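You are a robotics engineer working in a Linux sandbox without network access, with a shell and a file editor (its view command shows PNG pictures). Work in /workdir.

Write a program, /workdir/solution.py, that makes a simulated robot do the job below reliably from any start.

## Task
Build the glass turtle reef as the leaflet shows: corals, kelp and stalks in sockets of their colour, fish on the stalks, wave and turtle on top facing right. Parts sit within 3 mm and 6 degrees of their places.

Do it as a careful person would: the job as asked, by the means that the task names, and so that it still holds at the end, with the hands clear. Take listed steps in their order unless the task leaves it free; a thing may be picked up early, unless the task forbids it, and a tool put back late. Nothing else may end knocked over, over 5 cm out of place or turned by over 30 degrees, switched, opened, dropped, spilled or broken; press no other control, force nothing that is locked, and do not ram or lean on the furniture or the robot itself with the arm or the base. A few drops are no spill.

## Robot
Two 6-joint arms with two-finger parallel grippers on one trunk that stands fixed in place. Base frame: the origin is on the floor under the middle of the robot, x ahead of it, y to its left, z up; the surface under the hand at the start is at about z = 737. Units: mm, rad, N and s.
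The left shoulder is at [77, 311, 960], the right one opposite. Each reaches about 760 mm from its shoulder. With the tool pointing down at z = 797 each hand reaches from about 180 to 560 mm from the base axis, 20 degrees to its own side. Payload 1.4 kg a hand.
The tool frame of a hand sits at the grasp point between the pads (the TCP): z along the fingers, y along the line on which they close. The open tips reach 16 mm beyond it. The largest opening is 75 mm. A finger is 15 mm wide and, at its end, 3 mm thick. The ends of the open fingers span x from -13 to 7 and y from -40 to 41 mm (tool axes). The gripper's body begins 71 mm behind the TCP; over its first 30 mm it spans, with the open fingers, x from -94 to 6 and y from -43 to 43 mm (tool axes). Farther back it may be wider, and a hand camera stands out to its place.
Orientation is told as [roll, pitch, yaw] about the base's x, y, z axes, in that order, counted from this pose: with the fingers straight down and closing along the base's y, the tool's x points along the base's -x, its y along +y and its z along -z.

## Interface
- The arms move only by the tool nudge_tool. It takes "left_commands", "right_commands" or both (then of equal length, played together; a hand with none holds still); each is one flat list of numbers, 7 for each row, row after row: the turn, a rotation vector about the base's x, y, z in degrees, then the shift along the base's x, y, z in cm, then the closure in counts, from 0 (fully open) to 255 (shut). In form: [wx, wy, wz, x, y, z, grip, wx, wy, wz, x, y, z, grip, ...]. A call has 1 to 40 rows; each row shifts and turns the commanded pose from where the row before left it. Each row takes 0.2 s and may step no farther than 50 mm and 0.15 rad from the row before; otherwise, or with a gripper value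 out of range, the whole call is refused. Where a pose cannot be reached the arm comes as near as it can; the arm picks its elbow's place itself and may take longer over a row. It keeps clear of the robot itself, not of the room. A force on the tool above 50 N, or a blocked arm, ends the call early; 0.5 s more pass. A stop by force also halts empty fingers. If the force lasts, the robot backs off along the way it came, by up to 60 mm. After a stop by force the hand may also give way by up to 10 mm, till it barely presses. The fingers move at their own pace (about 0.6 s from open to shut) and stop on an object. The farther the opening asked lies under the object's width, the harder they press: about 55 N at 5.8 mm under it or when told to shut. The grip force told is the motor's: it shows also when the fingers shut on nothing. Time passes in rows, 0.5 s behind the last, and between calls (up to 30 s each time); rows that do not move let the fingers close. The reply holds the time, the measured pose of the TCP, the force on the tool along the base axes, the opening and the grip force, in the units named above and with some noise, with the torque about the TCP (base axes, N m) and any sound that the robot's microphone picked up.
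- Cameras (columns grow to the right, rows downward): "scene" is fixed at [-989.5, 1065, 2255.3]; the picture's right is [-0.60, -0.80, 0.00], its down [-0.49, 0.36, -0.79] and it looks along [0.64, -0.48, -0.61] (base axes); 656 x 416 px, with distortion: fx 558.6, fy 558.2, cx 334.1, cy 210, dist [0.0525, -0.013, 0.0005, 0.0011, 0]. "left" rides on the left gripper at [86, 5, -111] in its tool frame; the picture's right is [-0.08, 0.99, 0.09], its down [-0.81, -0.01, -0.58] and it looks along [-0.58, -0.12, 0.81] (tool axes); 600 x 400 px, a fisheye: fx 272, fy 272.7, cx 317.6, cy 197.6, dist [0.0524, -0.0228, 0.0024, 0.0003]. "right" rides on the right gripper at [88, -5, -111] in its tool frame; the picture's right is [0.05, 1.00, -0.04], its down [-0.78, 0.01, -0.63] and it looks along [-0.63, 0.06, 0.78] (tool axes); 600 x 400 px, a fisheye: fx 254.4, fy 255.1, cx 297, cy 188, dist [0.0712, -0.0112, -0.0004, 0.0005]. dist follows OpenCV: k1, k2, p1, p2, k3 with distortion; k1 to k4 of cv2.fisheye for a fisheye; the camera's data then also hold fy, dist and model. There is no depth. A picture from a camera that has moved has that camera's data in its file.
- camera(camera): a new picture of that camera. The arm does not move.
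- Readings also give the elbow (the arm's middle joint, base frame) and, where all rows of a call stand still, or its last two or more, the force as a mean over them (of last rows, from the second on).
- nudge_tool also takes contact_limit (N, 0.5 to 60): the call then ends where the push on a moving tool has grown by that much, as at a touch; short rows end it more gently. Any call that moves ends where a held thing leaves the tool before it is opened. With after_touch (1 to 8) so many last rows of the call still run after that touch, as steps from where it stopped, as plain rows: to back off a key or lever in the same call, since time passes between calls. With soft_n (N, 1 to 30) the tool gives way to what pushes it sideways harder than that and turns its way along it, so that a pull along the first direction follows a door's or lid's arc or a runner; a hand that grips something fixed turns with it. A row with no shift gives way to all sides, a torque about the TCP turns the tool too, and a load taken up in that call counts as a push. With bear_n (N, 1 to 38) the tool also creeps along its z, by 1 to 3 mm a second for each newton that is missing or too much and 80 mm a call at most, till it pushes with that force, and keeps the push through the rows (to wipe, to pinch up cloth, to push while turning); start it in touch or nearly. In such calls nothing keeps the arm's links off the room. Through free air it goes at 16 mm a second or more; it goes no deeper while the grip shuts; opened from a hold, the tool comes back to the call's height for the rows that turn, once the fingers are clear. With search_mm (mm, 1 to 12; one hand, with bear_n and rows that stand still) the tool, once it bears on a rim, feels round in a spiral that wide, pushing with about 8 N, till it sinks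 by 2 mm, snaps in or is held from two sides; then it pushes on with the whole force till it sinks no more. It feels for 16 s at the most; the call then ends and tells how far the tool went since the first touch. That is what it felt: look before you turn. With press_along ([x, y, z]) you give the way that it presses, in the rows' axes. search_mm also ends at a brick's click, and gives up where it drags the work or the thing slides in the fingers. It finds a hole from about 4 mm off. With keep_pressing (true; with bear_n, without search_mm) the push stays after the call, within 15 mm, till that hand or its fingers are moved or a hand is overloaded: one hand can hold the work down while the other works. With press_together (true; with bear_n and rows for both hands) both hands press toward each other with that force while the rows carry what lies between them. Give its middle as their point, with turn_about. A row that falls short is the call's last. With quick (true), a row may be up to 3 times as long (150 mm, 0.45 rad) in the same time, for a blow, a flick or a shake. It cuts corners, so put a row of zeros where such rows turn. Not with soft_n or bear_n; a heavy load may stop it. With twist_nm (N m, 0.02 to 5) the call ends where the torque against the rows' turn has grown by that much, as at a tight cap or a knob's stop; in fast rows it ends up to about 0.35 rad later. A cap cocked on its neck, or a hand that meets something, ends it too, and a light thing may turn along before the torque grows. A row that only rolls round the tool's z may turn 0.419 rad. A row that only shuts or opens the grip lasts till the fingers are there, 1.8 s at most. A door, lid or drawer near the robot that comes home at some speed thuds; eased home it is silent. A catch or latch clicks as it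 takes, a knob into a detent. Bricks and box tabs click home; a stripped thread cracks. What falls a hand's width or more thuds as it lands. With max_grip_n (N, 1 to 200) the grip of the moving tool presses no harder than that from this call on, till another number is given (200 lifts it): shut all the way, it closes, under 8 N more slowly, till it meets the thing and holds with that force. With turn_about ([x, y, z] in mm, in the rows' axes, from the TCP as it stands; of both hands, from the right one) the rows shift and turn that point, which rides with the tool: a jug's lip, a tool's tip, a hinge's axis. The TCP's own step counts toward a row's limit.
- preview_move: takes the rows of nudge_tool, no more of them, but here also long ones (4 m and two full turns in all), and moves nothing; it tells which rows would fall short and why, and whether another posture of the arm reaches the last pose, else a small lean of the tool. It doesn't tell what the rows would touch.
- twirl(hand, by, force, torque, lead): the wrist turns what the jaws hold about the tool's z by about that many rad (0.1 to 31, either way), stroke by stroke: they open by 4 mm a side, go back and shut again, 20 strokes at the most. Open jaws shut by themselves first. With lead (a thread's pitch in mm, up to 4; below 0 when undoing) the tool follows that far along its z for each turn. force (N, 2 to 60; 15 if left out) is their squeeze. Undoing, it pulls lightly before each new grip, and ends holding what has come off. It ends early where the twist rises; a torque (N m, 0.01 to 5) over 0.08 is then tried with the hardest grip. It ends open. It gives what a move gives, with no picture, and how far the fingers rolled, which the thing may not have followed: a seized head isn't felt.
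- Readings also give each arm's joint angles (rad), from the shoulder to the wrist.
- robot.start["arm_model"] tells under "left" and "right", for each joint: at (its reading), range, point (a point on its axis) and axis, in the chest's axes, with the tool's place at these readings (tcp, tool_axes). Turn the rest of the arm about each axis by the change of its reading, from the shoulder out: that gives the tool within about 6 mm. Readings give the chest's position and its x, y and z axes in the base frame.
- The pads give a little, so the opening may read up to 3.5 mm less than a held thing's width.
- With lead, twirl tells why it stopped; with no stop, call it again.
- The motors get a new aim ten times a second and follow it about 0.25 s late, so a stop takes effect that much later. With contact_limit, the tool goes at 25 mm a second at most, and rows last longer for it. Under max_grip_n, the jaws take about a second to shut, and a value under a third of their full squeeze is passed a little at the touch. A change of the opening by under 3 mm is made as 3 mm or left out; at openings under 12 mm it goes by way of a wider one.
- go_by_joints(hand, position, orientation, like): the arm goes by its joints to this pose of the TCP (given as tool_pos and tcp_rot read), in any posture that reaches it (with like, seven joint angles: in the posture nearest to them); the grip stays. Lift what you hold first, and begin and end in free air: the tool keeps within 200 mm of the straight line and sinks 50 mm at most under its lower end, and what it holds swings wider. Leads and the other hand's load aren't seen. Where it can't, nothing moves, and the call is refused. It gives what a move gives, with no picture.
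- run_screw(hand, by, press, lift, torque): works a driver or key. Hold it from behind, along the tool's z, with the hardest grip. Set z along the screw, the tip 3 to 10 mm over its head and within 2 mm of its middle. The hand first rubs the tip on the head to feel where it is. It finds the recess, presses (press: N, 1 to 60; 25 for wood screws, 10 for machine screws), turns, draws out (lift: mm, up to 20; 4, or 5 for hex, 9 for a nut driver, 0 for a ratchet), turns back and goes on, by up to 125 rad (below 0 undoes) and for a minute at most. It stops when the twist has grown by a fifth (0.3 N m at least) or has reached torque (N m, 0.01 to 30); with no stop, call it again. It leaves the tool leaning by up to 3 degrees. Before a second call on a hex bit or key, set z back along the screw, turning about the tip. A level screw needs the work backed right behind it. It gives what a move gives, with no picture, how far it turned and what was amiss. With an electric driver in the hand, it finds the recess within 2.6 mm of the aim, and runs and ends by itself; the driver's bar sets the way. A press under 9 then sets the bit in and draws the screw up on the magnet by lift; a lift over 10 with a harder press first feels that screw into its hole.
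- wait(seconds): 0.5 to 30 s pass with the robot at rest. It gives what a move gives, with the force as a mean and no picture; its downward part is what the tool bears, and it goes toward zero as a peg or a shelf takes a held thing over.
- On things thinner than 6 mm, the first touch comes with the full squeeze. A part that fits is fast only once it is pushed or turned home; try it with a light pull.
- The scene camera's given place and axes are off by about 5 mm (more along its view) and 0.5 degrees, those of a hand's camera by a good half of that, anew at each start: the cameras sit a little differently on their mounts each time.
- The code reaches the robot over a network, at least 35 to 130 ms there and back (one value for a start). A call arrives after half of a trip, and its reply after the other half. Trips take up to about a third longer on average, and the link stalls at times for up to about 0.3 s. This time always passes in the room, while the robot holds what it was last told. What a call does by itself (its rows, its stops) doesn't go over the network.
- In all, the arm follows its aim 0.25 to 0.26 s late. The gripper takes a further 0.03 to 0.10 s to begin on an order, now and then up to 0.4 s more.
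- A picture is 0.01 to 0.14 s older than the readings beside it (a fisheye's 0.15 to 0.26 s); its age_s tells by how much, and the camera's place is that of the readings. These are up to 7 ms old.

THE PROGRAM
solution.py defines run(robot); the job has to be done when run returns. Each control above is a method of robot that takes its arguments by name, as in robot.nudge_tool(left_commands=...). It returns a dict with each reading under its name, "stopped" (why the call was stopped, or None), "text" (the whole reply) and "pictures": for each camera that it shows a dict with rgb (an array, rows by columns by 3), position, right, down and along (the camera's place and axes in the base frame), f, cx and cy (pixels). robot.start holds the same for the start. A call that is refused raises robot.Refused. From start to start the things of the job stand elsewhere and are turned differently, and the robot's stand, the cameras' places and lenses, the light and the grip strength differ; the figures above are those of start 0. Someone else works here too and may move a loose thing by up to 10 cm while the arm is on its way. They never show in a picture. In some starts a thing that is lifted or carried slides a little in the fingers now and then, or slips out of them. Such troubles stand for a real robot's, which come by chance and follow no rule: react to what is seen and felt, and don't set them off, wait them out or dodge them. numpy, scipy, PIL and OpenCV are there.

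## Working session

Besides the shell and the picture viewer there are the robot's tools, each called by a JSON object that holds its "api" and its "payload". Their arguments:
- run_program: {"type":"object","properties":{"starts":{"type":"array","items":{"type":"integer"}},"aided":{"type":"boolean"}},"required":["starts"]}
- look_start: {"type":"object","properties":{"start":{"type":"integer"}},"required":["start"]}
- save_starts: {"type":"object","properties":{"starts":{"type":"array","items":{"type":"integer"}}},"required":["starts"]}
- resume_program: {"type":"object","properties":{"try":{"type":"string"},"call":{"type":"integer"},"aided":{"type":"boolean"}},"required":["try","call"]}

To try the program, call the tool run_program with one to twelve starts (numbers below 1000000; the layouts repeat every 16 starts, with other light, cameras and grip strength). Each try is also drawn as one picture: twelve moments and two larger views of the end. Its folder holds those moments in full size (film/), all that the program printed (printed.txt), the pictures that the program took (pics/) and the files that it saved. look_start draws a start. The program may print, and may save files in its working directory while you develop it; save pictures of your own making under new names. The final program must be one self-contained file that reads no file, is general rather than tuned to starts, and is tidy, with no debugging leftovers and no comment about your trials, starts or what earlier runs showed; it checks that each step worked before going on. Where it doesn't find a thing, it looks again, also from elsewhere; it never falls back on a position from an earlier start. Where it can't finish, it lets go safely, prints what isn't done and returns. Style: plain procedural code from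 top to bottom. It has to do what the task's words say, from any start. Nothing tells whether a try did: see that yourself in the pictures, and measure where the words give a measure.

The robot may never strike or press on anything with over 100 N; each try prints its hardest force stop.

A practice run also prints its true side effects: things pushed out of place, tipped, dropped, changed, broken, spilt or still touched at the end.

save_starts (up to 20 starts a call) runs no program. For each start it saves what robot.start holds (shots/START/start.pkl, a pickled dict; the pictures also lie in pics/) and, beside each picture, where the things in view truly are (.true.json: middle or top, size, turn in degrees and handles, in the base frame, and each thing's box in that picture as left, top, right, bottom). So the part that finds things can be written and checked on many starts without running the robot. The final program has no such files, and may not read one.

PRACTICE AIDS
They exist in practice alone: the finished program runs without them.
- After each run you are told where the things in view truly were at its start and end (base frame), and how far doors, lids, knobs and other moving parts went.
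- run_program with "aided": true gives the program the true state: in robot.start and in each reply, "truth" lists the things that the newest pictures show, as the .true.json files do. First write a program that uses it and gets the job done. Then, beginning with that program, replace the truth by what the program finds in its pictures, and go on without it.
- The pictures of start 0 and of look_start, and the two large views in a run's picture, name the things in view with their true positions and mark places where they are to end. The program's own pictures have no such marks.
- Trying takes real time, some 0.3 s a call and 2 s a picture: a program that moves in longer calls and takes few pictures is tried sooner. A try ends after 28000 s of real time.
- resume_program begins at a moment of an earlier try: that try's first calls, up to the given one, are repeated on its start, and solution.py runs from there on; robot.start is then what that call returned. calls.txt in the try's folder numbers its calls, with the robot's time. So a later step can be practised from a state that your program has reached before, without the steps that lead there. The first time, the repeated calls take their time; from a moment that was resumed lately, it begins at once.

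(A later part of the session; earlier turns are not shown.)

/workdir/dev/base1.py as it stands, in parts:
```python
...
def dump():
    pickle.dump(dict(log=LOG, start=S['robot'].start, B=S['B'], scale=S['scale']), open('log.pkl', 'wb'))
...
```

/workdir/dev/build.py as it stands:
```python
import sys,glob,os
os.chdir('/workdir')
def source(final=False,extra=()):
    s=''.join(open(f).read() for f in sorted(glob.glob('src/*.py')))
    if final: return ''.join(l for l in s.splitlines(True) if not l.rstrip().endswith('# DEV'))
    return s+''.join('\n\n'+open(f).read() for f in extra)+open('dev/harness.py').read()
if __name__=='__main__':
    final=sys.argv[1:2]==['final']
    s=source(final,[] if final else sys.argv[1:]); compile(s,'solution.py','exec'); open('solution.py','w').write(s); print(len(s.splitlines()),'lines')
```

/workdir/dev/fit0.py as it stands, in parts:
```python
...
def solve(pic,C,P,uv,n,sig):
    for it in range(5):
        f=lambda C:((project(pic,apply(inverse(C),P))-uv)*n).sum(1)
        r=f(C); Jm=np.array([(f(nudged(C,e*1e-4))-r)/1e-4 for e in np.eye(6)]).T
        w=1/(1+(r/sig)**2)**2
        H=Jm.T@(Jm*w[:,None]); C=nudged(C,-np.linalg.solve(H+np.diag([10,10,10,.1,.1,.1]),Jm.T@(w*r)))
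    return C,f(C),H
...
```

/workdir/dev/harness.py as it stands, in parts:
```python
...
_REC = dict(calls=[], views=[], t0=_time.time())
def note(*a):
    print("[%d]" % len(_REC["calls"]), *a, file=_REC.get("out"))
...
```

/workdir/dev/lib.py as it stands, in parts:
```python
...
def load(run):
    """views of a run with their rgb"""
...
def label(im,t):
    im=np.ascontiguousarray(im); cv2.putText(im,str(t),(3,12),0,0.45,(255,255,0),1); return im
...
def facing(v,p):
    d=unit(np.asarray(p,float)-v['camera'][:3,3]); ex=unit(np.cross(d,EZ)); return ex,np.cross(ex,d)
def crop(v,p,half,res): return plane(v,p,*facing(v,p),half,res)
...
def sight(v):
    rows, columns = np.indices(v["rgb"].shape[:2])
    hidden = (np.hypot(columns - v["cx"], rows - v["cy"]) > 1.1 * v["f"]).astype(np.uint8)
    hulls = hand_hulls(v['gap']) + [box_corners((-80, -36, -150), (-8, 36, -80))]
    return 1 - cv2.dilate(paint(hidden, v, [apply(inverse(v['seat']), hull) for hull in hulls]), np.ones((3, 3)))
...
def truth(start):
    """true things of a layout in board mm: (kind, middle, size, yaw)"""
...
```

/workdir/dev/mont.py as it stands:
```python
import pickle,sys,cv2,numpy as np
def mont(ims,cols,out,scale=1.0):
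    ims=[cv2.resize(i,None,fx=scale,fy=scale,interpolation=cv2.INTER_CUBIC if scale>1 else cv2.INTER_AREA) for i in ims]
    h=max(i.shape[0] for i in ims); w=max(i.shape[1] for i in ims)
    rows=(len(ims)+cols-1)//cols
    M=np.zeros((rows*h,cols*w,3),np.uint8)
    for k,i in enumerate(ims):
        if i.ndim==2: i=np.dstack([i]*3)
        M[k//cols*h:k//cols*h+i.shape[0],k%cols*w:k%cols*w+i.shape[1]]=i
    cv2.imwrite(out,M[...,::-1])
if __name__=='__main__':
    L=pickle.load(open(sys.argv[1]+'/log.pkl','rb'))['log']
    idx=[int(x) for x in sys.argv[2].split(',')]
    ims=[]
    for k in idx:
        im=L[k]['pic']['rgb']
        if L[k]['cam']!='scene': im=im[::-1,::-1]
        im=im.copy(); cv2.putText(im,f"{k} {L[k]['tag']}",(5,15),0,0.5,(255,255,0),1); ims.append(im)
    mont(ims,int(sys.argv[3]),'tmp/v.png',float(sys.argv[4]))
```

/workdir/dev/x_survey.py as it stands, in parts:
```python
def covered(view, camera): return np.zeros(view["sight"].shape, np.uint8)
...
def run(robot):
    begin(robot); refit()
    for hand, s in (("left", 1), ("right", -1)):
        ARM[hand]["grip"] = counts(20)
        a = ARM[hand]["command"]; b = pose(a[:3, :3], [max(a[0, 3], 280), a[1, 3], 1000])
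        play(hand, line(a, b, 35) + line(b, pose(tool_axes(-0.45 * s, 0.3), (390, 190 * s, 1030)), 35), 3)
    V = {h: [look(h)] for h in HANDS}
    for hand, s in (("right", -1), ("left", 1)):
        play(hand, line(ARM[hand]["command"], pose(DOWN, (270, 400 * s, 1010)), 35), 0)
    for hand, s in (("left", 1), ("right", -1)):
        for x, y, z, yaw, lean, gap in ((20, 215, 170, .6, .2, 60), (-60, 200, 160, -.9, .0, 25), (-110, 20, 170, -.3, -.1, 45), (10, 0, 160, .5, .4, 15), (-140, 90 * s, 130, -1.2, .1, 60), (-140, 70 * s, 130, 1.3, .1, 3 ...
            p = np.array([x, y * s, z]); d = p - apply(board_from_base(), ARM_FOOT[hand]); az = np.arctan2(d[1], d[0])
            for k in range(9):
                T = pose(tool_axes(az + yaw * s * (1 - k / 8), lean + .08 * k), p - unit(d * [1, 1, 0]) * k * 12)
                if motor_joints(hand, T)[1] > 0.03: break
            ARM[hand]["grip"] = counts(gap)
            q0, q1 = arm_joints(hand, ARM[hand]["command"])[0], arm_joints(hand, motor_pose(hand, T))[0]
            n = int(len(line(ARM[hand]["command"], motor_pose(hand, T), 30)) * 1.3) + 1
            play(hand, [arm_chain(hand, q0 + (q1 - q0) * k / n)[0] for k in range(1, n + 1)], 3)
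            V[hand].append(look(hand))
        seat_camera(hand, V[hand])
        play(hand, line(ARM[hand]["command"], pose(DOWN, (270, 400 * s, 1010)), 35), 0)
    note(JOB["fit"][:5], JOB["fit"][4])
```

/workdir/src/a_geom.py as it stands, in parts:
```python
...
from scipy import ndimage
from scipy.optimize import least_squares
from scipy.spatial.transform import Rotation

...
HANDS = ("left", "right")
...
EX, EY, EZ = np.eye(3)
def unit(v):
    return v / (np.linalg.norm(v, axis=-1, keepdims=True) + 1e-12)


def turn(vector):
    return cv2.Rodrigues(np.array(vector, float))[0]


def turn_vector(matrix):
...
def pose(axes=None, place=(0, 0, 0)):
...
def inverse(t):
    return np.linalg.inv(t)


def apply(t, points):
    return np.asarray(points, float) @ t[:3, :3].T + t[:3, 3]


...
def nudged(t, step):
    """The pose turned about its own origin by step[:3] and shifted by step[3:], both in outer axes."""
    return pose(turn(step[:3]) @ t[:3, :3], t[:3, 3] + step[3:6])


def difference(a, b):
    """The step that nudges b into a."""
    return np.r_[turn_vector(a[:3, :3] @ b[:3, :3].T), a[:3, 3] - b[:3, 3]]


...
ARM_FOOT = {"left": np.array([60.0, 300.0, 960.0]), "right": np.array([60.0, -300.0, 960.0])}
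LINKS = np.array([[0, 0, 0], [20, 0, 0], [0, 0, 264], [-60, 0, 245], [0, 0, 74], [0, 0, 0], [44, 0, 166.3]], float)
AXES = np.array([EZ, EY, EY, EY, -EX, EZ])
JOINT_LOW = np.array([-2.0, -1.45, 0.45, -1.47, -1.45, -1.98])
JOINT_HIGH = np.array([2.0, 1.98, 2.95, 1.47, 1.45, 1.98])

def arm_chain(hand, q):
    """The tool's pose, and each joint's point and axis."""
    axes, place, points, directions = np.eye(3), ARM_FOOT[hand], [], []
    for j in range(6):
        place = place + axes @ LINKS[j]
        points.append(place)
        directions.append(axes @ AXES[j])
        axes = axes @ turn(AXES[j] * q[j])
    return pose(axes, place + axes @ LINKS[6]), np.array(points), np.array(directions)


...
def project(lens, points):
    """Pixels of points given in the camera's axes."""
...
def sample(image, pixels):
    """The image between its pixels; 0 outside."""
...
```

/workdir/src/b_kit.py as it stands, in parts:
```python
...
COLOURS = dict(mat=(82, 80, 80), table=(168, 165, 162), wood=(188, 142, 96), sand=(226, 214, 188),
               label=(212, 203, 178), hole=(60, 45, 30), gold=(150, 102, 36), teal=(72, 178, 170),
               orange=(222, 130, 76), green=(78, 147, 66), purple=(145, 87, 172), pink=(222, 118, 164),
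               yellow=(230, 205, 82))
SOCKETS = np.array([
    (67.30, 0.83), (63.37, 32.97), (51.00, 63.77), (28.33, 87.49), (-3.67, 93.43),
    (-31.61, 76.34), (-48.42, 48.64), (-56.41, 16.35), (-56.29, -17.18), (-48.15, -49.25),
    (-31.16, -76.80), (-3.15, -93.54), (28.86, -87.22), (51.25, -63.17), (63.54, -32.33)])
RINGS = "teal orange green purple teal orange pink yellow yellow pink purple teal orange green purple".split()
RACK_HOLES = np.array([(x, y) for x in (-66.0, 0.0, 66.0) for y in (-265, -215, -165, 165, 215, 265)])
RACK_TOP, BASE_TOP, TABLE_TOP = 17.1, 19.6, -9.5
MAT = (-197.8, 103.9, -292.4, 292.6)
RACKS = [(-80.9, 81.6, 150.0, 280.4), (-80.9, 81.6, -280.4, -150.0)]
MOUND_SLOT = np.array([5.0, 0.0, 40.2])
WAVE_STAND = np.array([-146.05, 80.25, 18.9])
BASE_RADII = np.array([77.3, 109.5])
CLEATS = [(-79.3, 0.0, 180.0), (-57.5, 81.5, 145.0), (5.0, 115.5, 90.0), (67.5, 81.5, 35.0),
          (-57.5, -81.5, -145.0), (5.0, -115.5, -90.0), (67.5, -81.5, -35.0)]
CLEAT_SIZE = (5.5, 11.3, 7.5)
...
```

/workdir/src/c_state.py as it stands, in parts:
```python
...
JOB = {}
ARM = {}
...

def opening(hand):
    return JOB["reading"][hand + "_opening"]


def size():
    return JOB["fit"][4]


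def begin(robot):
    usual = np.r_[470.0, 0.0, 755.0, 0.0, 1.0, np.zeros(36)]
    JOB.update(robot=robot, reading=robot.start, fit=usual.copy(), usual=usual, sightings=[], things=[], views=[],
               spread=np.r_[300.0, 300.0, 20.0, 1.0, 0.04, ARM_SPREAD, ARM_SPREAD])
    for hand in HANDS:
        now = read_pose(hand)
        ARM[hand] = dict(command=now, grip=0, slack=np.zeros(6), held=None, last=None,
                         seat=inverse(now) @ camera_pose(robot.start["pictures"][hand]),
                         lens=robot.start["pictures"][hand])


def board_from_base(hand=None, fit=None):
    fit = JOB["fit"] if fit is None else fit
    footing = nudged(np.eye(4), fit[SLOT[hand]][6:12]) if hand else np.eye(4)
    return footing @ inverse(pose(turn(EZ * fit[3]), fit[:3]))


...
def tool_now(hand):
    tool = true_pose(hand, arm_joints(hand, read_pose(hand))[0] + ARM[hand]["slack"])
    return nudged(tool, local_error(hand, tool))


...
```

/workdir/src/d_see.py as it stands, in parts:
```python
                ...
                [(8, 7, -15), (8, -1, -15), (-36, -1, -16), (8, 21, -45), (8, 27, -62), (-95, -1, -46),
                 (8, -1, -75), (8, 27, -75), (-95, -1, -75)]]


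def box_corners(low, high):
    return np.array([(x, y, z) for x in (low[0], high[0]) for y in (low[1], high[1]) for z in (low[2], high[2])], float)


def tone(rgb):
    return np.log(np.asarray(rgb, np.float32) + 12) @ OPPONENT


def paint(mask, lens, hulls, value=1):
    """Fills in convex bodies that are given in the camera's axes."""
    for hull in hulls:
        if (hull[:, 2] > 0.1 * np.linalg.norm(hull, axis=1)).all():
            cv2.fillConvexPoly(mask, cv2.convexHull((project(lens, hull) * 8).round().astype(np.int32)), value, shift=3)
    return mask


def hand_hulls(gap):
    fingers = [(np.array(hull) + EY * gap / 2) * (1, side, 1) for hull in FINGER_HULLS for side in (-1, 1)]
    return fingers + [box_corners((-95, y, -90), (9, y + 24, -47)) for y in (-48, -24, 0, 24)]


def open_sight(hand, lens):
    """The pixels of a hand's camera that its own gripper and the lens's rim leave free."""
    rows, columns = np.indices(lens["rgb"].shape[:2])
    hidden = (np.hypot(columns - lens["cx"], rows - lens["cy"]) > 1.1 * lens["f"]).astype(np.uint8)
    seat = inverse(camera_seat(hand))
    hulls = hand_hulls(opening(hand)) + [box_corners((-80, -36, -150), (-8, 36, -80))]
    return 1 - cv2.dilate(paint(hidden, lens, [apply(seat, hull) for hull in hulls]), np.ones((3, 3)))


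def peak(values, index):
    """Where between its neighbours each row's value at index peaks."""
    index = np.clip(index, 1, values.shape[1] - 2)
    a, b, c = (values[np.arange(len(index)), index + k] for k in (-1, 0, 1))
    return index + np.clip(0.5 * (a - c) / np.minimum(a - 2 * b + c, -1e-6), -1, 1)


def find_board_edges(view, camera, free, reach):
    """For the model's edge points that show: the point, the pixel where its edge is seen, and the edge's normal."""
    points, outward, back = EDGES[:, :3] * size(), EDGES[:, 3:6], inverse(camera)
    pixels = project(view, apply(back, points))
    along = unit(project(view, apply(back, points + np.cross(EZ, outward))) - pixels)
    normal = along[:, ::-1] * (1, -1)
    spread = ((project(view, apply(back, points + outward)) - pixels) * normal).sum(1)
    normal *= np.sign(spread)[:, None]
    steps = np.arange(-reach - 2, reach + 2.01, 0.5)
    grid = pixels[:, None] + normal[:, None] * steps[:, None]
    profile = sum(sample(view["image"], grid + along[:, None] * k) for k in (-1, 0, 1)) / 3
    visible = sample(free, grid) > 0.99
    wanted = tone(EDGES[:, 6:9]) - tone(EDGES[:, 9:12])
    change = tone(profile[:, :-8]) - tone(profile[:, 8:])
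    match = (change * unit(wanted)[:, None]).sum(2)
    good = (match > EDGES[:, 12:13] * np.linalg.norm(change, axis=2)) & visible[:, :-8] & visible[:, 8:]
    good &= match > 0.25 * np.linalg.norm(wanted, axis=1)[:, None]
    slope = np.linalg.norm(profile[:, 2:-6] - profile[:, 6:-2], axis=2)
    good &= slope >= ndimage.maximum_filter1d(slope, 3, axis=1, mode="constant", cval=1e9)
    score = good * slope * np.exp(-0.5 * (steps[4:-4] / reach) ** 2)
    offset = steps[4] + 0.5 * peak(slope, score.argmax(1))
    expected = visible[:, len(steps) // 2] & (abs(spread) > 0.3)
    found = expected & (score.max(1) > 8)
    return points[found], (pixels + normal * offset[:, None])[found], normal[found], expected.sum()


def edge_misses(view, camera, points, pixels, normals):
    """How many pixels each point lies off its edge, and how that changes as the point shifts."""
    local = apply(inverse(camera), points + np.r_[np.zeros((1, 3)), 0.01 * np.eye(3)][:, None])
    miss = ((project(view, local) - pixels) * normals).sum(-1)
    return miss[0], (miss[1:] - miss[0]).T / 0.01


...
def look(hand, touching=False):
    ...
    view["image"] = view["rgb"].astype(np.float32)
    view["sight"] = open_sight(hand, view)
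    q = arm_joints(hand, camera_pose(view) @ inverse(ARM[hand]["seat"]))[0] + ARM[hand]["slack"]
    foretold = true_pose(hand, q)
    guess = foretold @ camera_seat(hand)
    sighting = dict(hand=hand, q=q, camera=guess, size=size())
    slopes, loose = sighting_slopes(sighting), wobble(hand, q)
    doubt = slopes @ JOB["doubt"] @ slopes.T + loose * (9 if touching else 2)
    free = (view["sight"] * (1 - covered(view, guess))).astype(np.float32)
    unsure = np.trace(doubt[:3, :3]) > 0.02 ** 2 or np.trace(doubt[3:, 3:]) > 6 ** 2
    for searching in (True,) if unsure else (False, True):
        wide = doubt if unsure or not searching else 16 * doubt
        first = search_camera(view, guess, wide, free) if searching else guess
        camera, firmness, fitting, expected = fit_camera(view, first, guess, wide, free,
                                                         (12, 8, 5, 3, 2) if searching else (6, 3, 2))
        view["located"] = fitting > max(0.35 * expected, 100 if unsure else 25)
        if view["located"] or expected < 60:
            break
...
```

View /workdir/tmp/m.png

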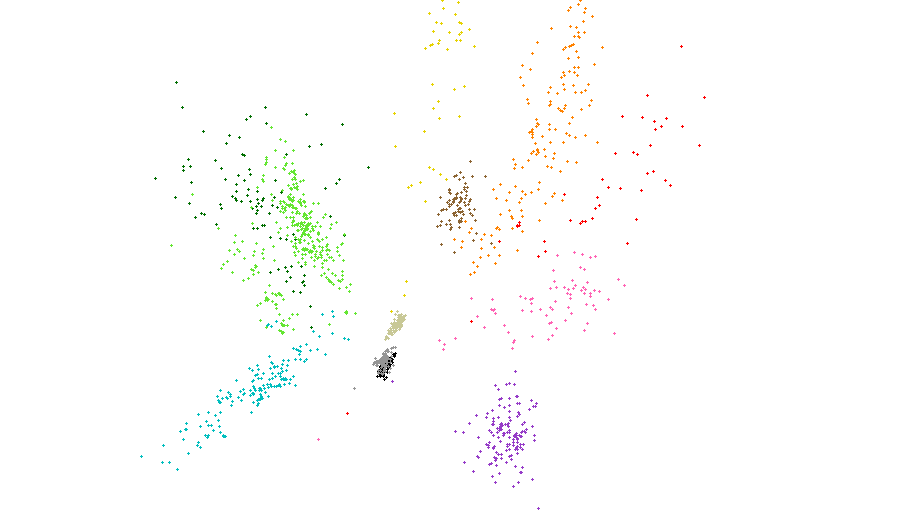

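```bash
cd /workdir; cat > src/b_parts.py <<'EOF'


# ---------------------------------------------------------------- the parts
# Each part is a few convex pieces in a frame of its own: origin at its foot, z up, x the way it faces.
# A piece has a colour and a weight that tells how closely it follows the true outline.

HUES = dict(red=(3, 9, 0.5), orange=(18, 7.5, 0.55), yellow=(47, 10, 0.42), green=(102, 36, 0.2),
            teal=(168, 20, 0.2), purple=(285, 30, 0.2), pink=(337, 16, 0.2))
BALL = 1.02 * np.array([(np.sqrt(1 - z * z) * np.cos(2.4 * k), np.sqrt(1 - z * z) * np.sin(2.4 * k), z)
                        for k, z in enumerate(np.linspace(-0.99, 0.99, 90))])


def box_corners(low, high):
    return np.array([(x, y, z) for x in (low[0], high[0]) for y in (low[1], high[1]) for z in (low[2], high[2])], float)


def block(x, y, bottom, top):
    return box_corners((-x, -y, bottom), (x, y, top))


def drum(*rims):
    """A round body through these rims: radius (or the two radii of an oval) and height."""
    angles = np.arange(20) * np.pi / 10
    return np.vstack([np.c_[np.c_[np.cos(angles), np.sin(angles)] * r, np.full(20, z)] for r, z in rims])


def egg(*middle_and_radii):
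    return BALL * middle_and_radii[3:] + middle_and_radii[:3]


def limb(*eggs):
    return [np.r_[egg(*a), egg(*b)] for a, b in zip(eggs, eggs[1:])]


def pieces(colour, weight, *bodies):
    return [dict(hull=body[ConvexHull(body).vertices], colour=colour, weight=weight) for body in bodies]


def coral(colour, weight, *crown):
    return (pieces(colour, 1, drum((3.8, 0), (3.8, 12.6)), drum((8.4, 12.6), (8.4, 20)))
            + pieces(colour, weight, *crown))


def turtle():
    flippers = (limb((14, 15, 19, 4, 4, 2), (17, 27, 20, 6, 6, 1.5), (12, 38, 20, 5, 5, 1.3), (0, 46, 19, 1.2, 1.2, 1))
                + limb((-17, 11, 18, 4, 4, 1.5), (-28, 18, 17, 1.3, 1.3, 1)))
    return pieces("green", 1, block(5.7, 3.7, 0, 14), egg(0, 0, 21, 22, 18.5, 9), egg(29, 0, 22, 8, 5.5, 5),
                  *flippers, *(flipper * (1, -1, 1) for flipper in flippers))


def wave():
    body = limb((-2.9, 0, 26, 9.2, 12, 5), (-9.1, 0, 37.3, 10.5, 17, 10.5), (-15.3, 0, 51.9, 10.2, 22, 10.2),
                (-17.7, 0, 66.8, 9.8, 24, 9.8), (-14.5, 0, 82.3, 9, 24, 9), (-5.2, 0, 93.7, 8, 24, 8),
                (7.5, 0, 99.4, 7, 22, 7), (20.9, 0, 98.2, 6, 21, 6), (32.1, 0, 90.8, 5, 18, 5),
                (36, 0, 79.8, 4, 15, 4), (30.3, 0, 70.7, 2.5, 11, 2.5), (23, 0, 70, 1, 7, 1))
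    return (pieces("glass", 1, block(4.4, 7.2, 0, 14.5), block(11.5, 13, 14.5, 22.5), *body)
            + pieces("white", 0, block(11, 9.7, 98, 114)))


SHAPES = dict(
    anemone=coral("pink", 0.1, drum((6.5, 20), (10.5, 37), (6, 42))),
    brain=coral("yellow", 1, egg(0, 0, 27.7, 11.1, 11.1, 10.6)),
    staghorn=coral("orange", 0, drum((3, 20), (9.9, 42), (4, 48.2))),
    sponge=coral("purple", 0.1, drum((8, 20), (8.8, 39), (6, 46.5))),
    kelp=coral("green", 0.05, drum((3, 20), (7, 35), (7, 52), (3, 68.7))),
    stalk=pieces("teal", 1, drum((3.78, 0), (3.78, 62.4))),
    fish=pieces("red", 1, drum((7.2, 0), (7.2, 10)), egg(0, 0, 16, 14.3, 7.4, 8))
    + pieces("red", 0.2, egg(-16.5, 0, 16, 3.2, 1.5, 7)),
    wave=wave(), turtle=turtle())
PEGS = ("anemone", "brain", "staghorn", "sponge", "stalk", "kelp")


def core_points(shape):
    """Points well inside a part's coloured pieces."""
    random, points = np.random.default_rng(0), []
    for piece in shape:
        if piece["colour"] == shape[0]["colour"]:
            hull, middle = piece["hull"], piece["hull"].mean(0)
            ends = random.choice(hull, (2, int(np.sqrt(ConvexHull(hull).area))))
            mixed = ends[0] + (ends[1] - ends[0]) * random.uniform(0, 0.5, (ends.shape[1], 1))
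            points.append(middle + (mixed - middle) * (0.9 if piece["weight"] == 1 else (0.4, 0.4, 0.9)))
    return random.permutation(np.vstack(points))[:110]


CORES = {kind: core_points(shape) for kind, shape in SHAPES.items()}
EOF
python3 - <<'EOF'
s=open('src/a_geom.py').read()
s=s.replace("from scipy.optimize import least_squares\n","from scipy.optimize import linear_sum_assignment\nfrom scipy.spatial import ConvexHull\n")
s=s.replace('''    return np.asarray(points, float) @ t[:3, :3].T + t[:3, 3]
''','''    """The points as seen from outside a pose, or from outside each of many poses."""
    turned = np.asarray(points, t.dtype) @ np.swapaxes(t[..., :3, :3], -1, -2)
    return turned + (t[:3, 3] if t.ndim == 2 else t[..., None, :3, 3])
''')
s=s.replace('''def turn(vector):
    return cv2.Rodrigues(np.array(vector, float))[0]
''','''def turn(vector):
    vector = np.array(vector, float)
    return cv2.Rodrigues(vector)[0] if vector.ndim == 1 else Rotation.from_rotvec(vector).as_matrix()
''')
s=s.replace('''    return pose(turn(step[:3]) @ t[:3, :3], t[:3, 3] + step[3:6])''','''    return pose(turn(step[..., :3]) @ t[..., :3, :3], t[..., :3, 3] + step[..., 3:6])''')
s=s.replace('''    """The tool's pose, and each joint's point and axis."""
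    axes, place, points, directions = np.eye(3), ARM_FOOT[hand], [], []
    for j in range(6):
        place = place + axes @ LINKS[j]
        points.append(place)
        directions.append(axes @ AXES[j])
        axes = axes @ turn(AXES[j] * q[j])
    return pose(axes, place + axes @ LINKS[6]), np.array(points), np.array(directions)
''','''    """The poses of the six links and of the tool."""
    links = [pose(None, ARM_FOOT[hand])]
    for j in range(6):
        links.append(links[-1] @ pose(turn(AXES[j] * q[..., j, None]), LINKS[j]))
    return links[1:] + [links[-1] @ pose(None, LINKS[6])]
''')
s=s.replace("2.95, 1.47","2.8, 1.47")
open('src/a_geom.py','w').write(s)
for f in ('src/c_state.py','src/f_move.py','dev/x_survey.py'):
    import re
    s=open(f).read()
    s='\n'.join(re.sub(r'(arm_chain\(.*\))\[0\]',r'\1[-1]',l) if 'arm_chain' in l else l for l in s.split('\n'))
    open(f,'w').write(s)
s=open('src/d_see.py').read()
a=s.index('def box_corners'); b=s.index('def tone')
s=s[:a]+s[b:]
open('src/d_see.py','w').write(s)
EOF
grep -n arm_chain src/* dev/x_survey.py
cat > src/e_find.py <<'EOF'


# ---------------------------------------------------------------- finding the parts
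# A thing is a dict: its kind, its pose on the board (None while that is not known) and whether it is built in.


def ramp(value, width):
    return np.clip(0.5 + value / width, 0, 1)


def balance(view):
    """Takes the light's strength and colour cast out of a picture, by the mat and the sand that it shows."""
    gains = []
    for name, spots in (("mat", [(x, y, 0) for x in range(-175, -85, 8) for y in range(-280, 281, 8)]),
                        ("sand", [(x, y, BASE_TOP) for x in range(-20, 31, 5) for y in (-70, -60, -50, 50, 60, 70)])):
        pixels = project(view, apply(inverse(view["camera"]), np.array(spots) * size()))
        pixels = pixels[sample(free_sight(view), pixels) > 0.99]
        if len(pixels) > 12:
            gains.append(np.log(COLOURS[name] / (np.median(sample(view["image"], pixels), 0) + 1)))
    if gains:
        ARM[view["hand"]]["gain"] = np.exp(np.mean(gains, 0)).astype(np.float32)
    view["image"] = view["image"] * ARM[view["hand"]]["gain"]


def blueness(image):
    return np.log(image + 12) @ np.float32((-1, 0.3, 0.7))


def likeness(image, colour):
    """How well, from 0 to 1, pixels have a part's colour."""
    hue, saturation, value = np.moveaxis(cv2.cvtColor(image, cv2.COLOR_RGB2HSV), -1, 0)
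    if colour == "white":
        return ramp(0.13 - saturation, 0.06) * ramp(value - 170, 50)
    if colour == "glass":
        return ramp(blueness(image) - 0.1, 0.1) * ramp(32 - abs(hue - 215), 12)
    middle, half, least = HUES[colour]
    return (ramp(half - abs((hue - middle + 180) % 360 - 180), 4) * ramp(saturation - least, 0.15)
            * ramp(saturation * value - 18, 12))


def hulls_of(thing, place=None):
    return [apply(thing["pose"] if place is None else place, piece["hull"] * size()) for piece in SHAPES[thing["kind"]]]


def known_things(but=None):
    return [thing for thing in JOB["things"] if thing["pose"] is not None and thing is not but]


def free_sight(view, thing=None):
    """The pixels in which neither a hand nor another part hides this thing, or the board."""
    back, other = inverse(view["camera"]), view["other"]
    hulls = [apply(back @ other["tool"], hull) for hull in hand_hulls(other["gap"]) + WRIST_HULLS]
    behind = np.inf if thing is None or thing["pose"] is None else np.linalg.norm(apply(back, middle_of(thing)))
    for near in known_things(thing):
        if np.linalg.norm(apply(back, middle_of(near))) < behind or colour_of(near) == colour_of(thing):
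            hulls += hulls_of(near, back @ near["pose"])
    hidden = cv2.dilate(paint(np.zeros_like(view["sight"]), view, hulls), np.ones((3, 3)))
    return (view["sight"] * (1 - hidden)).astype(np.float32)


def colour_of(thing):
    return SHAPES[thing["kind"]][0]["colour"]


def middle_of(thing):
    return apply(thing["pose"], CORES[thing["kind"]].mean(0) * size())


def outline(view, thing, place):
    """Points of a thing that lie on its rim in this picture, with the rim's normals and the points' weights."""
    local, rows = inverse(view["camera"]) @ place, []
    for piece in SHAPES[thing["kind"]]:
        pixels = project(view, apply(local, piece["hull"] * size())).astype(np.float32)
        ring = cv2.convexHull(pixels, returnPoints=False)[:, 0]
        ring = np.r_[ring, ring[0]]
        sides = np.diff(pixels[ring], axis=0)
        way = np.r_[0, np.linalg.norm(sides, axis=1).cumsum()]
        spots = np.arange(0.7, way[-1], 2.0)
        points = np.column_stack([np.interp(spots, way, c) for c in piece["hull"][ring].T * size()])
        normals = unit(sides)[np.searchsorted(way, spots) - 1, ::-1] * (1, -1)
        rows.append(np.c_[points, normals, np.full(len(spots), piece["weight"])])
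    rows = np.vstack(rows)
    body = paint(np.zeros(view["sight"].shape, np.float32), view, hulls_of(thing, local))
    rim = sample(body, project(view, apply(local, rows[:, :3])) + 2 * rows[:, 3:5]) < 0.3
    return rows[rim & (rows[:, 5] > 0)]


def find_rim(view, thing, place, free, reach):
    """The thing's rim points that show, each with the pixel where its edge is seen, and the weight of all in sight."""
    rows, colour = outline(view, thing, place), colour_of(thing)
    pixels, normals = project(view, apply(inverse(view["camera"]) @ place, rows[:, :3])), rows[:, 3:5]
    steps = np.arange(-reach - 2, reach + 2.01, 0.5)
    grid = pixels[:, None] + normals[:, None] * steps[:, None]
    visible = sample(free, grid) > 0.99
    expected = visible[:, len(steps) // 2]
    if not expected.any():
        return np.zeros((0, 8)), 0
    profile = sum(sample(view["image"], grid + normals[:, None, ::-1] * (k, -k)) for k in (-1, 0, 1)) / 3
    inside = likeness(profile, colour)
    good = (inside[:, :-8] - inside[:, 8:] > 0.3) & visible[:, :-8] & visible[:, 8:]
    if colour == "glass":
        slope = 150 * (blueness(profile[:, 2:-6]) - blueness(profile[:, 6:-2]))
    else:
        slope = np.linalg.norm(profile[:, 2:-6] - profile[:, 6:-2], axis=2)
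    good &= slope >= ndimage.maximum_filter1d(slope, 3, axis=1, mode="constant", cval=1e9)
    score = good * slope * np.exp(-0.5 * (steps[4:-4] / (0.7 * reach)) ** 2)
    seen = pixels + normals * (steps[4] + 0.5 * peak(slope, score.argmax(1)))[:, None]
    return np.c_[rows, seen][expected & (score.max(1) > 4)], rows[expected, 5].sum()


def fit_thing(thing, views, doubt, reaches=(7, 4, 3, 2)):
    """Lays a thing's outline on the pictures. Gives the pose, its covariance and the share of the rim that fits."""
    place, swell = thing["pose"], 0.0
    hold = np.linalg.inv(block_diag(doubt, 0.3 ** 2))
    frees = [free_sight(view, thing) for view in views]
    for reach in reaches:
        rims = [find_rim(view, thing, place, free, reach) for view, free in zip(views, frees)]
        for _ in range(4):
            firmness, pull, fitting = hold.copy(), hold @ np.r_[difference(place, thing["pose"]), swell], 0
            for view, (rows, _) in zip(views, rims):
                points = apply(place, rows[:, :3])
                miss, slope = edge_misses(view, view["camera"], points, rows[:, 6:], rows[:, 3:5])
                slopes, miss = np.c_[np.cross(points - place[:3, 3], slope), slope, np.ones(len(miss))], miss + swell
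                weight = rows[:, 5] / (1 + (miss / (0.6 * reach)) ** 2) ** 2 / (0.5 * reach) ** 2
                firmness += slopes.T @ (slopes * weight[:, None])
                pull += slopes.T @ (weight * miss)
                fitting += rows[abs(miss) < 1.3, 5].sum()
            step = -np.linalg.solve(firmness, pull)
            place, swell = nudged(place, step), swell + step[6]
    return place, np.linalg.inv(firmness)[:6, :6], fitting / (sum(expected for _, expected in rims) + 3)


def evidence(view, colour, free, blur):
    """A map that is 1 where a colour shows, -1 where it does not, and 0 where that can't be seen."""
    seen = likeness(cv2.GaussianBlur(view["image"], (0, 0), 0.7), colour)
    return cv2.GaussianBlur((2 * seen - 1) * free, (0, 0), blur)


def support(views, maps, points):
    """What the pictures together say for these points having the colour; a no counts more than a yes."""
    total = 0
    for view, seen in zip(views, maps):
        value = sample(seen, project(view, apply(inverse(view["camera"]).astype(np.float32), points)))
        total = total + np.where(value < 0, 1.5 * value, value)
    return total


def search_thing(thing, views):
    """Looks for a thing anywhere on the table, lying any way. True if it is found; it then has its pose."""
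    thing["pose"], random = None, np.random.default_rng(len(JOB["sightings"]))
    core, colour = (CORES[thing["kind"]] * size()).astype(np.float32), colour_of(thing)
    rings = [(drum((12.5, BASE_TOP)) + np.r_[place, 0]) * size() for place, ring in zip(SOCKETS, RINGS) if ring == colour]
    frees = [paint(free_sight(view), view, [apply(inverse(view["camera"]), ring) for ring in rings], 0) for view in views]
    sharp = [evidence(view, colour, free, 1.0) for view, free in zip(views, frees)]
    ground = fixed_heights()
    spots = np.mgrid[-310:125:3.5, -380:380:3.5, 0:1].reshape(3, -1).T
    spots[:, 2] = height_at(ground, spots)
    spots = np.vstack([spots[spots[:, 2] < 50] + EZ * z for z in np.arange(4, 0.8 * core[:, 2].max() + 10, 7)])
    votes = support(views, sharp, spots)
    for _ in range(3):
        if votes.max() < 1.3:
            break
        seed = spots[votes.argmax()]
        close = np.linalg.norm(spots - seed, axis=1) < core[:, 2].max()
        anchors = random.choice(spots[close & (votes > 0.6 * votes.max())], 1600)
        votes[np.linalg.norm(spots - seed, axis=1) < 25] = 0
        axes = np.r_[Rotation.random(1300, random).as_matrix(), turn(EZ * random.uniform(0, 2 * np.pi, (300, 1)))]
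        poses = pose(axes, (anchors + anchors.mean(0)) / 2)
        centred = core - core.mean(0)
        for keep, blur, stride, count in ((1600, 5, 0.3, 30), (400, 3, 0.2, 50), (100, 2, 0.1, 110), (30, 1, 0.04, 110)):
            maps = [cv2.GaussianBlur(seen, (0, 0), blur * centred.std() / 20) for seen in sharp]
            poses, scores = poses[:keep], np.full(keep, -np.inf)
            for k in range(int(200 / np.sqrt(keep))):
                tried = nudged(poses, (k > 0) * stride * random.normal(size=(keep, 6)) * np.repeat([1, centred.std()], 3))
                points = apply(tried.astype(np.float32), centred[:count])
                score = support(views, maps, points).mean(1)
                poses[score > scores], scores = tried[score > scores], np.maximum(score, scores)
            poses = poses[np.argsort(-scores)]
        thing["pose"] = poses[0] @ pose(None, -core.mean(0))
        thing["pose"], doubt, share = fit_thing(thing, views, np.diag([0.3] * 3 + [10] * 3) ** 2, (7, 5, 4, 3, 3, 2))
        note("search", thing["kind"], seed, "score %.1f share %.2f" % (scores.max(), share), thing["pose"][:3, 3], "up", thing["pose"][:3, 2], np.sqrt(np.diag(doubt)) * [57, 57, 57, 1, 1, 1])  # DEV
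        if share > 0.4 and scores.max() > 0.5:
            return True
    thing["pose"] = None
    return False


def find_pegs(views):
    """Tells which peg stands in which hole of the racks."""
    pegs = [thing for thing in JOB["things"] if thing["kind"] in PEGS and thing["pose"] is None]
    frees, scores = [free_sight(view) for view in views], {}
    for peg in pegs:
        if peg["kind"] not in scores:
            points = apply(rack_poses(peg["kind"]), CORES[peg["kind"]] * size())
            points = points[:, points[0, :, 2] > RACK_TOP * size() + 1]
            maps = [evidence(view, colour_of(peg), free, 0.5) for view, free in zip(views, frees)]
            scores[peg["kind"]] = support(views, maps, points).mean(1) / (support(views, frees, points).mean(1) + 0.3)
            note(peg["kind"], scores[peg["kind"]])  # DEV
    for k, hole in zip(*linear_sum_assignment([np.maximum(scores[peg["kind"]], -0.3) for peg in pegs], maximize=True)):
        if scores[pegs[k]["kind"]][hole] > -0.3:
            pegs[k]["pose"] = rack_poses(pegs[k]["kind"])[hole]
EOF
sed -i 's/^from scipy.optimize import linear_sum_assignment/from scipy.linalg import block_diag\nfrom scipy.optimize import linear_sum_assignment/' src/a_geom.py
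cat > src/g_plan.py <<'EOF'


# ---------------------------------------------------------------- keeping clear
# Everything that is in the way goes into a map of heights over the board, one cell a millimetre.

MAP_CORNER = np.array([-460, -640])
MAP_CELLS = (800, 1280)
MARGINS = (1, 2, 4, 7, 12)


def stamp(heights, hull, top=None):
    corners = cv2.convexHull(((hull[:, 1::-1] - MAP_CORNER[::-1]) * 8).round().astype(np.int32))
    low = np.maximum(corners.min((0, 1)) // 8, 0)
    high = np.maximum(corners.max((0, 1)) // 8 + 2, 0)
    window = heights[low[1]:high[1], low[0]:high[0]]
    if window.size:
        inside = cv2.fillConvexPoly(np.zeros(window.shape, np.uint8), corners - 8 * low, 1, shift=3) > 0
        window[inside] = np.maximum(window[inside], hull[:, 2].max() if top is None else top)


def fixed_heights():
    """The table, the leaflet, the board and the robot's own platform."""
    heights = np.empty(MAP_CELLS, np.float32)
    ahead = np.arange(MAP_CELLS[0])[:, None] + MAP_CORNER[0] - LEAFLET_FOOT * size()
    heights[:] = TABLE_TOP + np.clip(ahead * np.tan(np.radians(60)), 0, LEAFLET_HEIGHT)
    for hull in FIXTURES:
        stamp(heights, hull * size())
    stamp(heights, apply(board_from_base(), PLATFORM))
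    return heights


def height_at(heights, points):
    cells = (points[..., :2] - (MAP_CORNER - 0.5).astype(np.float32)).astype(np.int32)
    return heights[cells[..., 0].clip(0, MAP_CELLS[0] - 1), cells[..., 1].clip(0, MAP_CELLS[1] - 1)]


def rack_poses(kind):
    return pose(None, np.c_[RACK_HOLES, np.full(len(RACK_HOLES), RACK_TOP - (14.5 if kind == "stalk" else 12.6))] * size())
EOF
cat >> src/b_parts.py <<'EOF'
FIXTURES = ([box_corners((x0, y0, 0), (x1, y1, z)) for (x0, x1, y0, y1), z in zip([MAT] + RACKS, (0, RACK_TOP, RACK_TOP))]
            + [drum((r, z)) + EX * MOUND_SLOT[0] for r, z in ((BASE_RADII + 1, BASE_TOP), (35, 28), (30, 35), (25, MOUND_SLOT[2]))]
            + [apply(pose(turn(EZ * np.radians(yaw)), (x, y, 0)), block(*CLEAT_SIZE[:2], 0, CLEAT_SIZE[2])) for x, y, yaw in CLEATS]
            + [block(18.8, 17.1, 0, 0) + WAVE_STAND, block(16, 16, 0, 0) + TURTLE_STAND]
            + [drum((r, z)) + place for place in FISH_STANDS for r, z in ((10.5, 0), (4, 9))])
EOF
python3 - <<'EOF'
s=open('/workdir/src/b_kit.py').read()
s=s.replace("BASE_RADII =","""TURTLE_STAND = np.array([-146.0, -70.0, 18.9])
FISH_STANDS = np.array([(-136.6, y, 7.4) for y in (250.0, 177.0, -192.0)])
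LEAFLET_FOOT, LEAFLET_HEIGHT = 108.0, 240.0
BASE_RADII =""",1)
open('/workdir/src/b_kit.py','w').write(s)
s=open('/workdir/src/d_see.py').read()
s=s.replace("(8, 27, -75), (-95, -1, -75)]]\n","""(8, 27, -75), (-95, -1, -75)]]
WRIST_HULLS = [box_corners((-80, -36, -150), (-8, 36, -80)), box_corners((-80, -36, -250), (-8, 36, -150)),
               box_corners((-10, -20, -130), (102, 20, -94))]
PLATFORM = box_corners((-300, -445, 0), (166, 445, 855))
""")
s=s.replace("hand_hulls(opening(hand)) + [box_corners((-80, -36, -150), (-8, 36, -80))]","hand_hulls(opening(hand)) + WRIST_HULLS[:1]")
s=s.replace('''    free = (view["sight"] * (1 - covered(view, guess))).astype(np.float32)
''','''    view.update(camera=guess, other=dict(tool=tool_now(other_hand(hand)), gap=opening(other_hand(hand))))
    free = free_sight(view)
''')
open('/workdir/src/d_see.py','w').write(s)
s=open('/workdir/src/c_state.py').read()
s=s.replace('def opening(hand)','''def other_hand(hand):
    return HANDS[hand == HANDS[0]]


def opening(hand)''')
s=s.replace("held=None, last=None,","held=None, last=None, gain=np.float32(1),")
open('/workdir/src/c_state.py','w').write(s)
EOF
cat >> dev/lib.py <<'EOF'
class FakeRobot:
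    def __init__(s,start): s.start=start
def restore(run,keep=False):
    """state as at the end of a run; all views rescaled to the final size"""
    R=load(run); begin(FakeRobot(R['start'])); JOB['fit']=R['fit']; JOB['things']=[]
    for v in R['views']:
        v['camera'][:3,3]*=size()/v['size']; v['image']=v['rgb'].astype(np.float32); v['sight']=sight(v)
        v.setdefault('other',dict(tool=pose(None,(0,0,3000)),gap=0)); balance(v)
        v['show']=np.clip(v['image'],0,255).astype(np.uint8)
    if keep: JOB['things']=R['things']
    return R
def overlay(v,things,p,half,res,colour=(255,255,255)):
    im=crop(v,p,half,res); ex,ey=facing(v,p); c=v['camera'][:3,3]; d=unit(np.asarray(p)-c); h,w=im.shape[:2]
    for t in things:
        if t['pose'] is None: continue
        old=[q['weight'] for q in SHAPES[t['kind']]]
        for q in SHAPES[t['kind']]: q['weight']=1
        P=apply(t['pose'],outline(v,t,t['pose'])[:,:3])-c
        for q,o in zip(SHAPES[t['kind']],old): q['weight']=o
        P=P*(((p-c)@d)/(P@d))[:,None]+c-p
        for q in P: cv2.circle(im,(int((w/2+q@ex*res)*4),int((h/2-q@ey*res)*4)),3,colour,-1,shift=2)
    return im
def best_views(V,p,n,r=15):
    sc=[sample(v['sight'].astype(np.float32),project(v,apply(inverse(v['camera']),np.array(p)+box_corners((-r,-r,-r),(r,r,r))))).mean()**3/np.linalg.norm(v['camera'][:3,3]-p) for v in V]
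    return np.argsort(sc)[::-1][:n]
COUNT=dict(anemone=2,brain=2,staghorn=3,sponge=3,stalk=3,kelp=2,fish=3,wave=1,turtle=1)
EOF
cat > dev/t_find.py <<'EOF'
exec(open('dev/lib.py').read())
import time
ims=[]; quiet=len(sys.argv)>2
if quiet: _REC['out']=open('/dev/null','w')
for st in map(int,sys.argv[1:]):
    V=restore(st)['views']; V=[v for i,v in enumerate(V) if i==0 or np.linalg.norm(v['camera'][:3,3]-V[i-1]['camera'][:3,3])>5]
    JOB['things']=[dict(kind=k,pose=None) for k,n in COUNT.items() for _ in range(n)]
    t0=time.time(); find_pegs(V); t1=time.time()
    for t in JOB['things'][::-1]:
        if t['pose'] is None: search_thing(t,V)
    T,s=truth(st); err=[min([np.linalg.norm((t['pose'][:3,3]-p)[:2]) for t in known_things() if t['kind']==k]+[99]) for k,p,_ in T]
    print(st,'time %.1f %.1f'%(t1-t0,time.time()-t1),'missing',[t['kind'] for t in JOB['things'] if t['pose'] is None],'err',np.sort(err)[-4:])
    pickle.dump(JOB['things'],open(f'tmp/things{st}.pkl','wb'))
    if not quiet:
        for k in COUNT:
            t=[t for t in known_things() if t['kind']==k][-1]; p=middle_of(t); h=70 if k in('wave','turtle') else 35 if k in('kelp','stalk') else 25
            for i in best_views(V,p,2): ims.append(overlay(V[i],[t],p,h,120/h))
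if ims: mont(ims,6,'tmp/m.png')
EOF
python3 dev/t_find.py 26
```

```text
src/a_geom.py:85:def arm_chain(hand, q):
src/c_state.py:60:    return board_from_base(hand, fit) @ arm_chain(hand, q + joint_errors(hand, q, fit))[-1]
src/f_move.py:35:    return arm_chain(hand, q - np.clip(ARM[hand]["slack"] + 3 * (link - q), -PLAY, PLAY))[-1]
dev/x_survey.py:21:            play(hand, [arm_chain(hand, q0 + (q1 - q0) * k / n)[-1] for k in range(1, n + 1)], 3)
[0] anemone [-1.43 -1.43 -1.43 -1.44 -1.44 -1.42 -1.43 -1.18 -1.46 -1.46 -1.45 -0.43 -0.31 -1.45 -1.3  -1.28 -1.45 -1.45]
[0] brain [ 0.17 -1.43 -1.28 -1.44 -1.44 -1.43 -1.36 -1.45 -1.46 -1.21  0.27 -1.44 -1.45 -1.45 -1.46 -1.45 -1.41 -1.37]
[0] staghorn [-1.43 -1.43 -1.43  0.8   0.75  0.36 -1.43 -1.44 -1.45 -1.46 -1.45 -1.43 -1.43 -1.45 -1.46 -1.45 -1.44 -1.45]
[0] sponge [-1.43 -1.43 -1.43 -1.44 -1.44 -1.42 -1.43  0.43 -1.46 -1.46 -1.45 -1.44 -1.44 -1.45  0.55  0.55 -1.45 -1.45]
[0] stalk [-1.43 -1.44 -0.32 -1.45 -1.43 -1.42 -0.15 -1.45 -1.45 -1.46 -1.45 -1.44 -1.44 -1.45 -1.45 -1.45 -1.45 -1.45]
[0] kelp [-1.43 -1.43 -1.1  -1.44 -1.44 -1.42 -1.3  -1.45 -1.45  0.66 -1.44 -1.44 -1.44 -1.45 -1.46 -1.45 -1.45  0.53]
[0] search turtle [-149.    -86.     23.95] score 7.8 share 0.55 [-153.78  -74.56    6.78] up [ 0.01 -0.    1.  ] [0.38 0.19 0.13 0.1  0.15 0.13]
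[0] search wave [-198.   61.   11.] score -0.6 share 0.18 [-200.17   29.19    3.99] up [-0.11  0.96  0.27] [0.4  0.62 0.23 0.23 0.16 0.46]
[0] search wave [-205.   120.5   39. ] score -0.4 share 0.20 [-200.53   28.51    4.26] up [-0.11  0.96  0.25] [0.41 0.47 0.22 0.23 0.16 0.46]
[0] search wave [-191.    92.5   46. ] score -1.0 share 0.14 [-199.97   42.49  -26.17] up [-0.08  0.7   0.71] [0.46 0.4  0.33 0.33 0.4  0.51]
[0] search fish [-145.5   176.5    32.81] score 4.3 share 0.47 [-142.53  200.34   25.94] up [-0.24 -0.94 -0.23] [2.71 1.76 1.19 0.31 0.24 0.53]
[0] search fish [-145.5  250.    25. ] score 3.1 share 0.44 [-143.76  274.75   27.43] up [-0.03 -0.77 -0.64] [3.85 1.98 1.63 0.4  0.56 0.73]
[0] search fish [-142.  -187.5   25. ] score 2.8 share 0.66 [-143.25 -193.03   10.71] up [-0.03 -0.36  0.93] [2.6  1.67 1.63 0.47 0.68 0.41]
[0] search stalk [   5. -149.   18.] score 1.0 share 0.79 [   7.22 -149.78   65.67] up [ 0.01 -0.01 -1.  ] [0.27 0.32 8.86 0.22 0.16 0.27]
[0] search stalk [ -68.5  -173.5    64.05] score -3.0 share 0.14 [ -69.13 -134.15  113.37] up [ 0.01 -0.63 -0.78] [ 2.5   8.53 10.58  2.01  2.06  1.85]
[0] search anemone [  64.5  -275.     29.05] score -1.4 share 0.33 [  79.93 -288.67   20.42] up [-0.6   0.53  0.6 ] [7.55 6.69 7.49 0.96 1.19 1.11]
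[0] search anemone [ -2.   281.5   43.05] score -2.5 share 0.36 [ -6.9  268.81  51.48] up [ 0.39  0.66 -0.64] [4.37 6.65 6.77 0.58 0.6  0.69]
[0] search anemone [  64.5  -275.     29.05] score -1.4 share 0.33 [  79.93 -288.67   20.42] up [-0.6   0.53  0.6 ] [7.55 6.69 7.49 0.96 1.19 1.11]
[0] search anemone [ -2.   281.5   43.05] score -2.5 share 0.36 [ -6.9  268.81  51.48] up [ 0.39  0.66 -0.64] [4.37 6.65 6.77 0.58 0.6  0.69]
26 time 0.4 8.2 missing ['anemone', 'anemone', 'stalk', 'wave'] err [ 7.5  81.32 99.   99.  ]Traceback (most recent call last):
  File "/workdir/dev/t_find.py", line 16, in <module>
    t=[t for t in known_things() if t['kind']==k][-1]; p=middle_of(t); h=70 if k in('wave','turtle') else 35 if k in('kelp','stalk') else 25
      ~~~~~~~~~~~~~~~~~~~~~~~~~~~~~~~~~~~~~~~~~~~^^^^
IndexError: list index out of range
```

View /workdir/tmp/m.png

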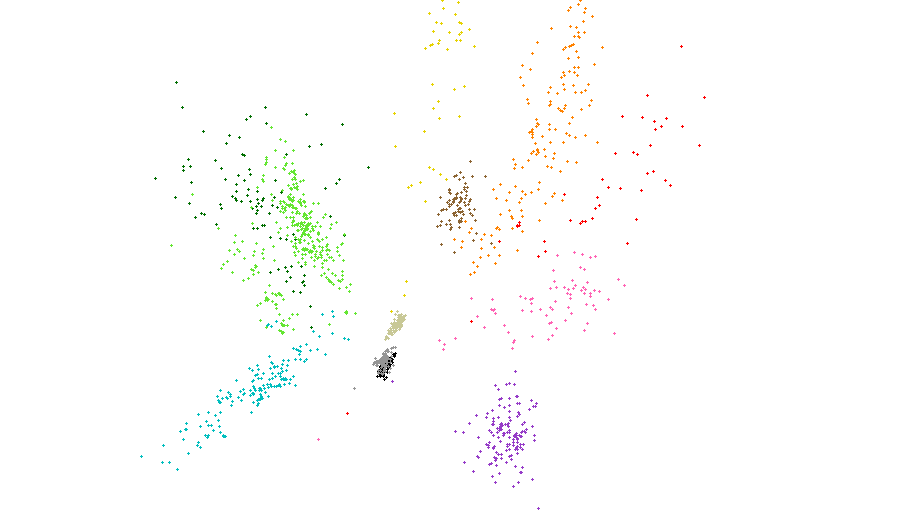

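```bash
cd /workdir; cat >> dev/lib.py <<'EOF'
PAINT=dict(red=(255,0,0),orange=(255,140,0),yellow=(255,255,0),green=(0,200,0),teal=(0,220,220),purple=(150,50,255),pink=(255,130,200),glass=(60,100,255))
def classes(v):
    im=cv2.GaussianBlur(v['image'],(0,0),.7)
    return dict(v,show=np.clip(sum(likeness(im,c)[...,None]*np.array(p) for c,p in PAINT.items()),0,255).astype(np.uint8))
EOF
cat > dev/t_cls.py <<'EOF'
exec(open('dev/lib.py').read())
ims=[]
for st in map(int,sys.argv[1:]):
    V=restore(st)['views']
    for p in ((-30,215,25),(-30,-200,25)):
        v=V[best_views(V,p,1,60)[0]]
        ims+=[label(crop(v,p,(112,80),1.7),st),crop(classes(v),p,(112,80),1.7)]
mont(ims,4,'tmp/m.png')
EOF
rm tmp/m.png; python3 dev/t_cls.py 26 24 21
```

```text
(no output)
```

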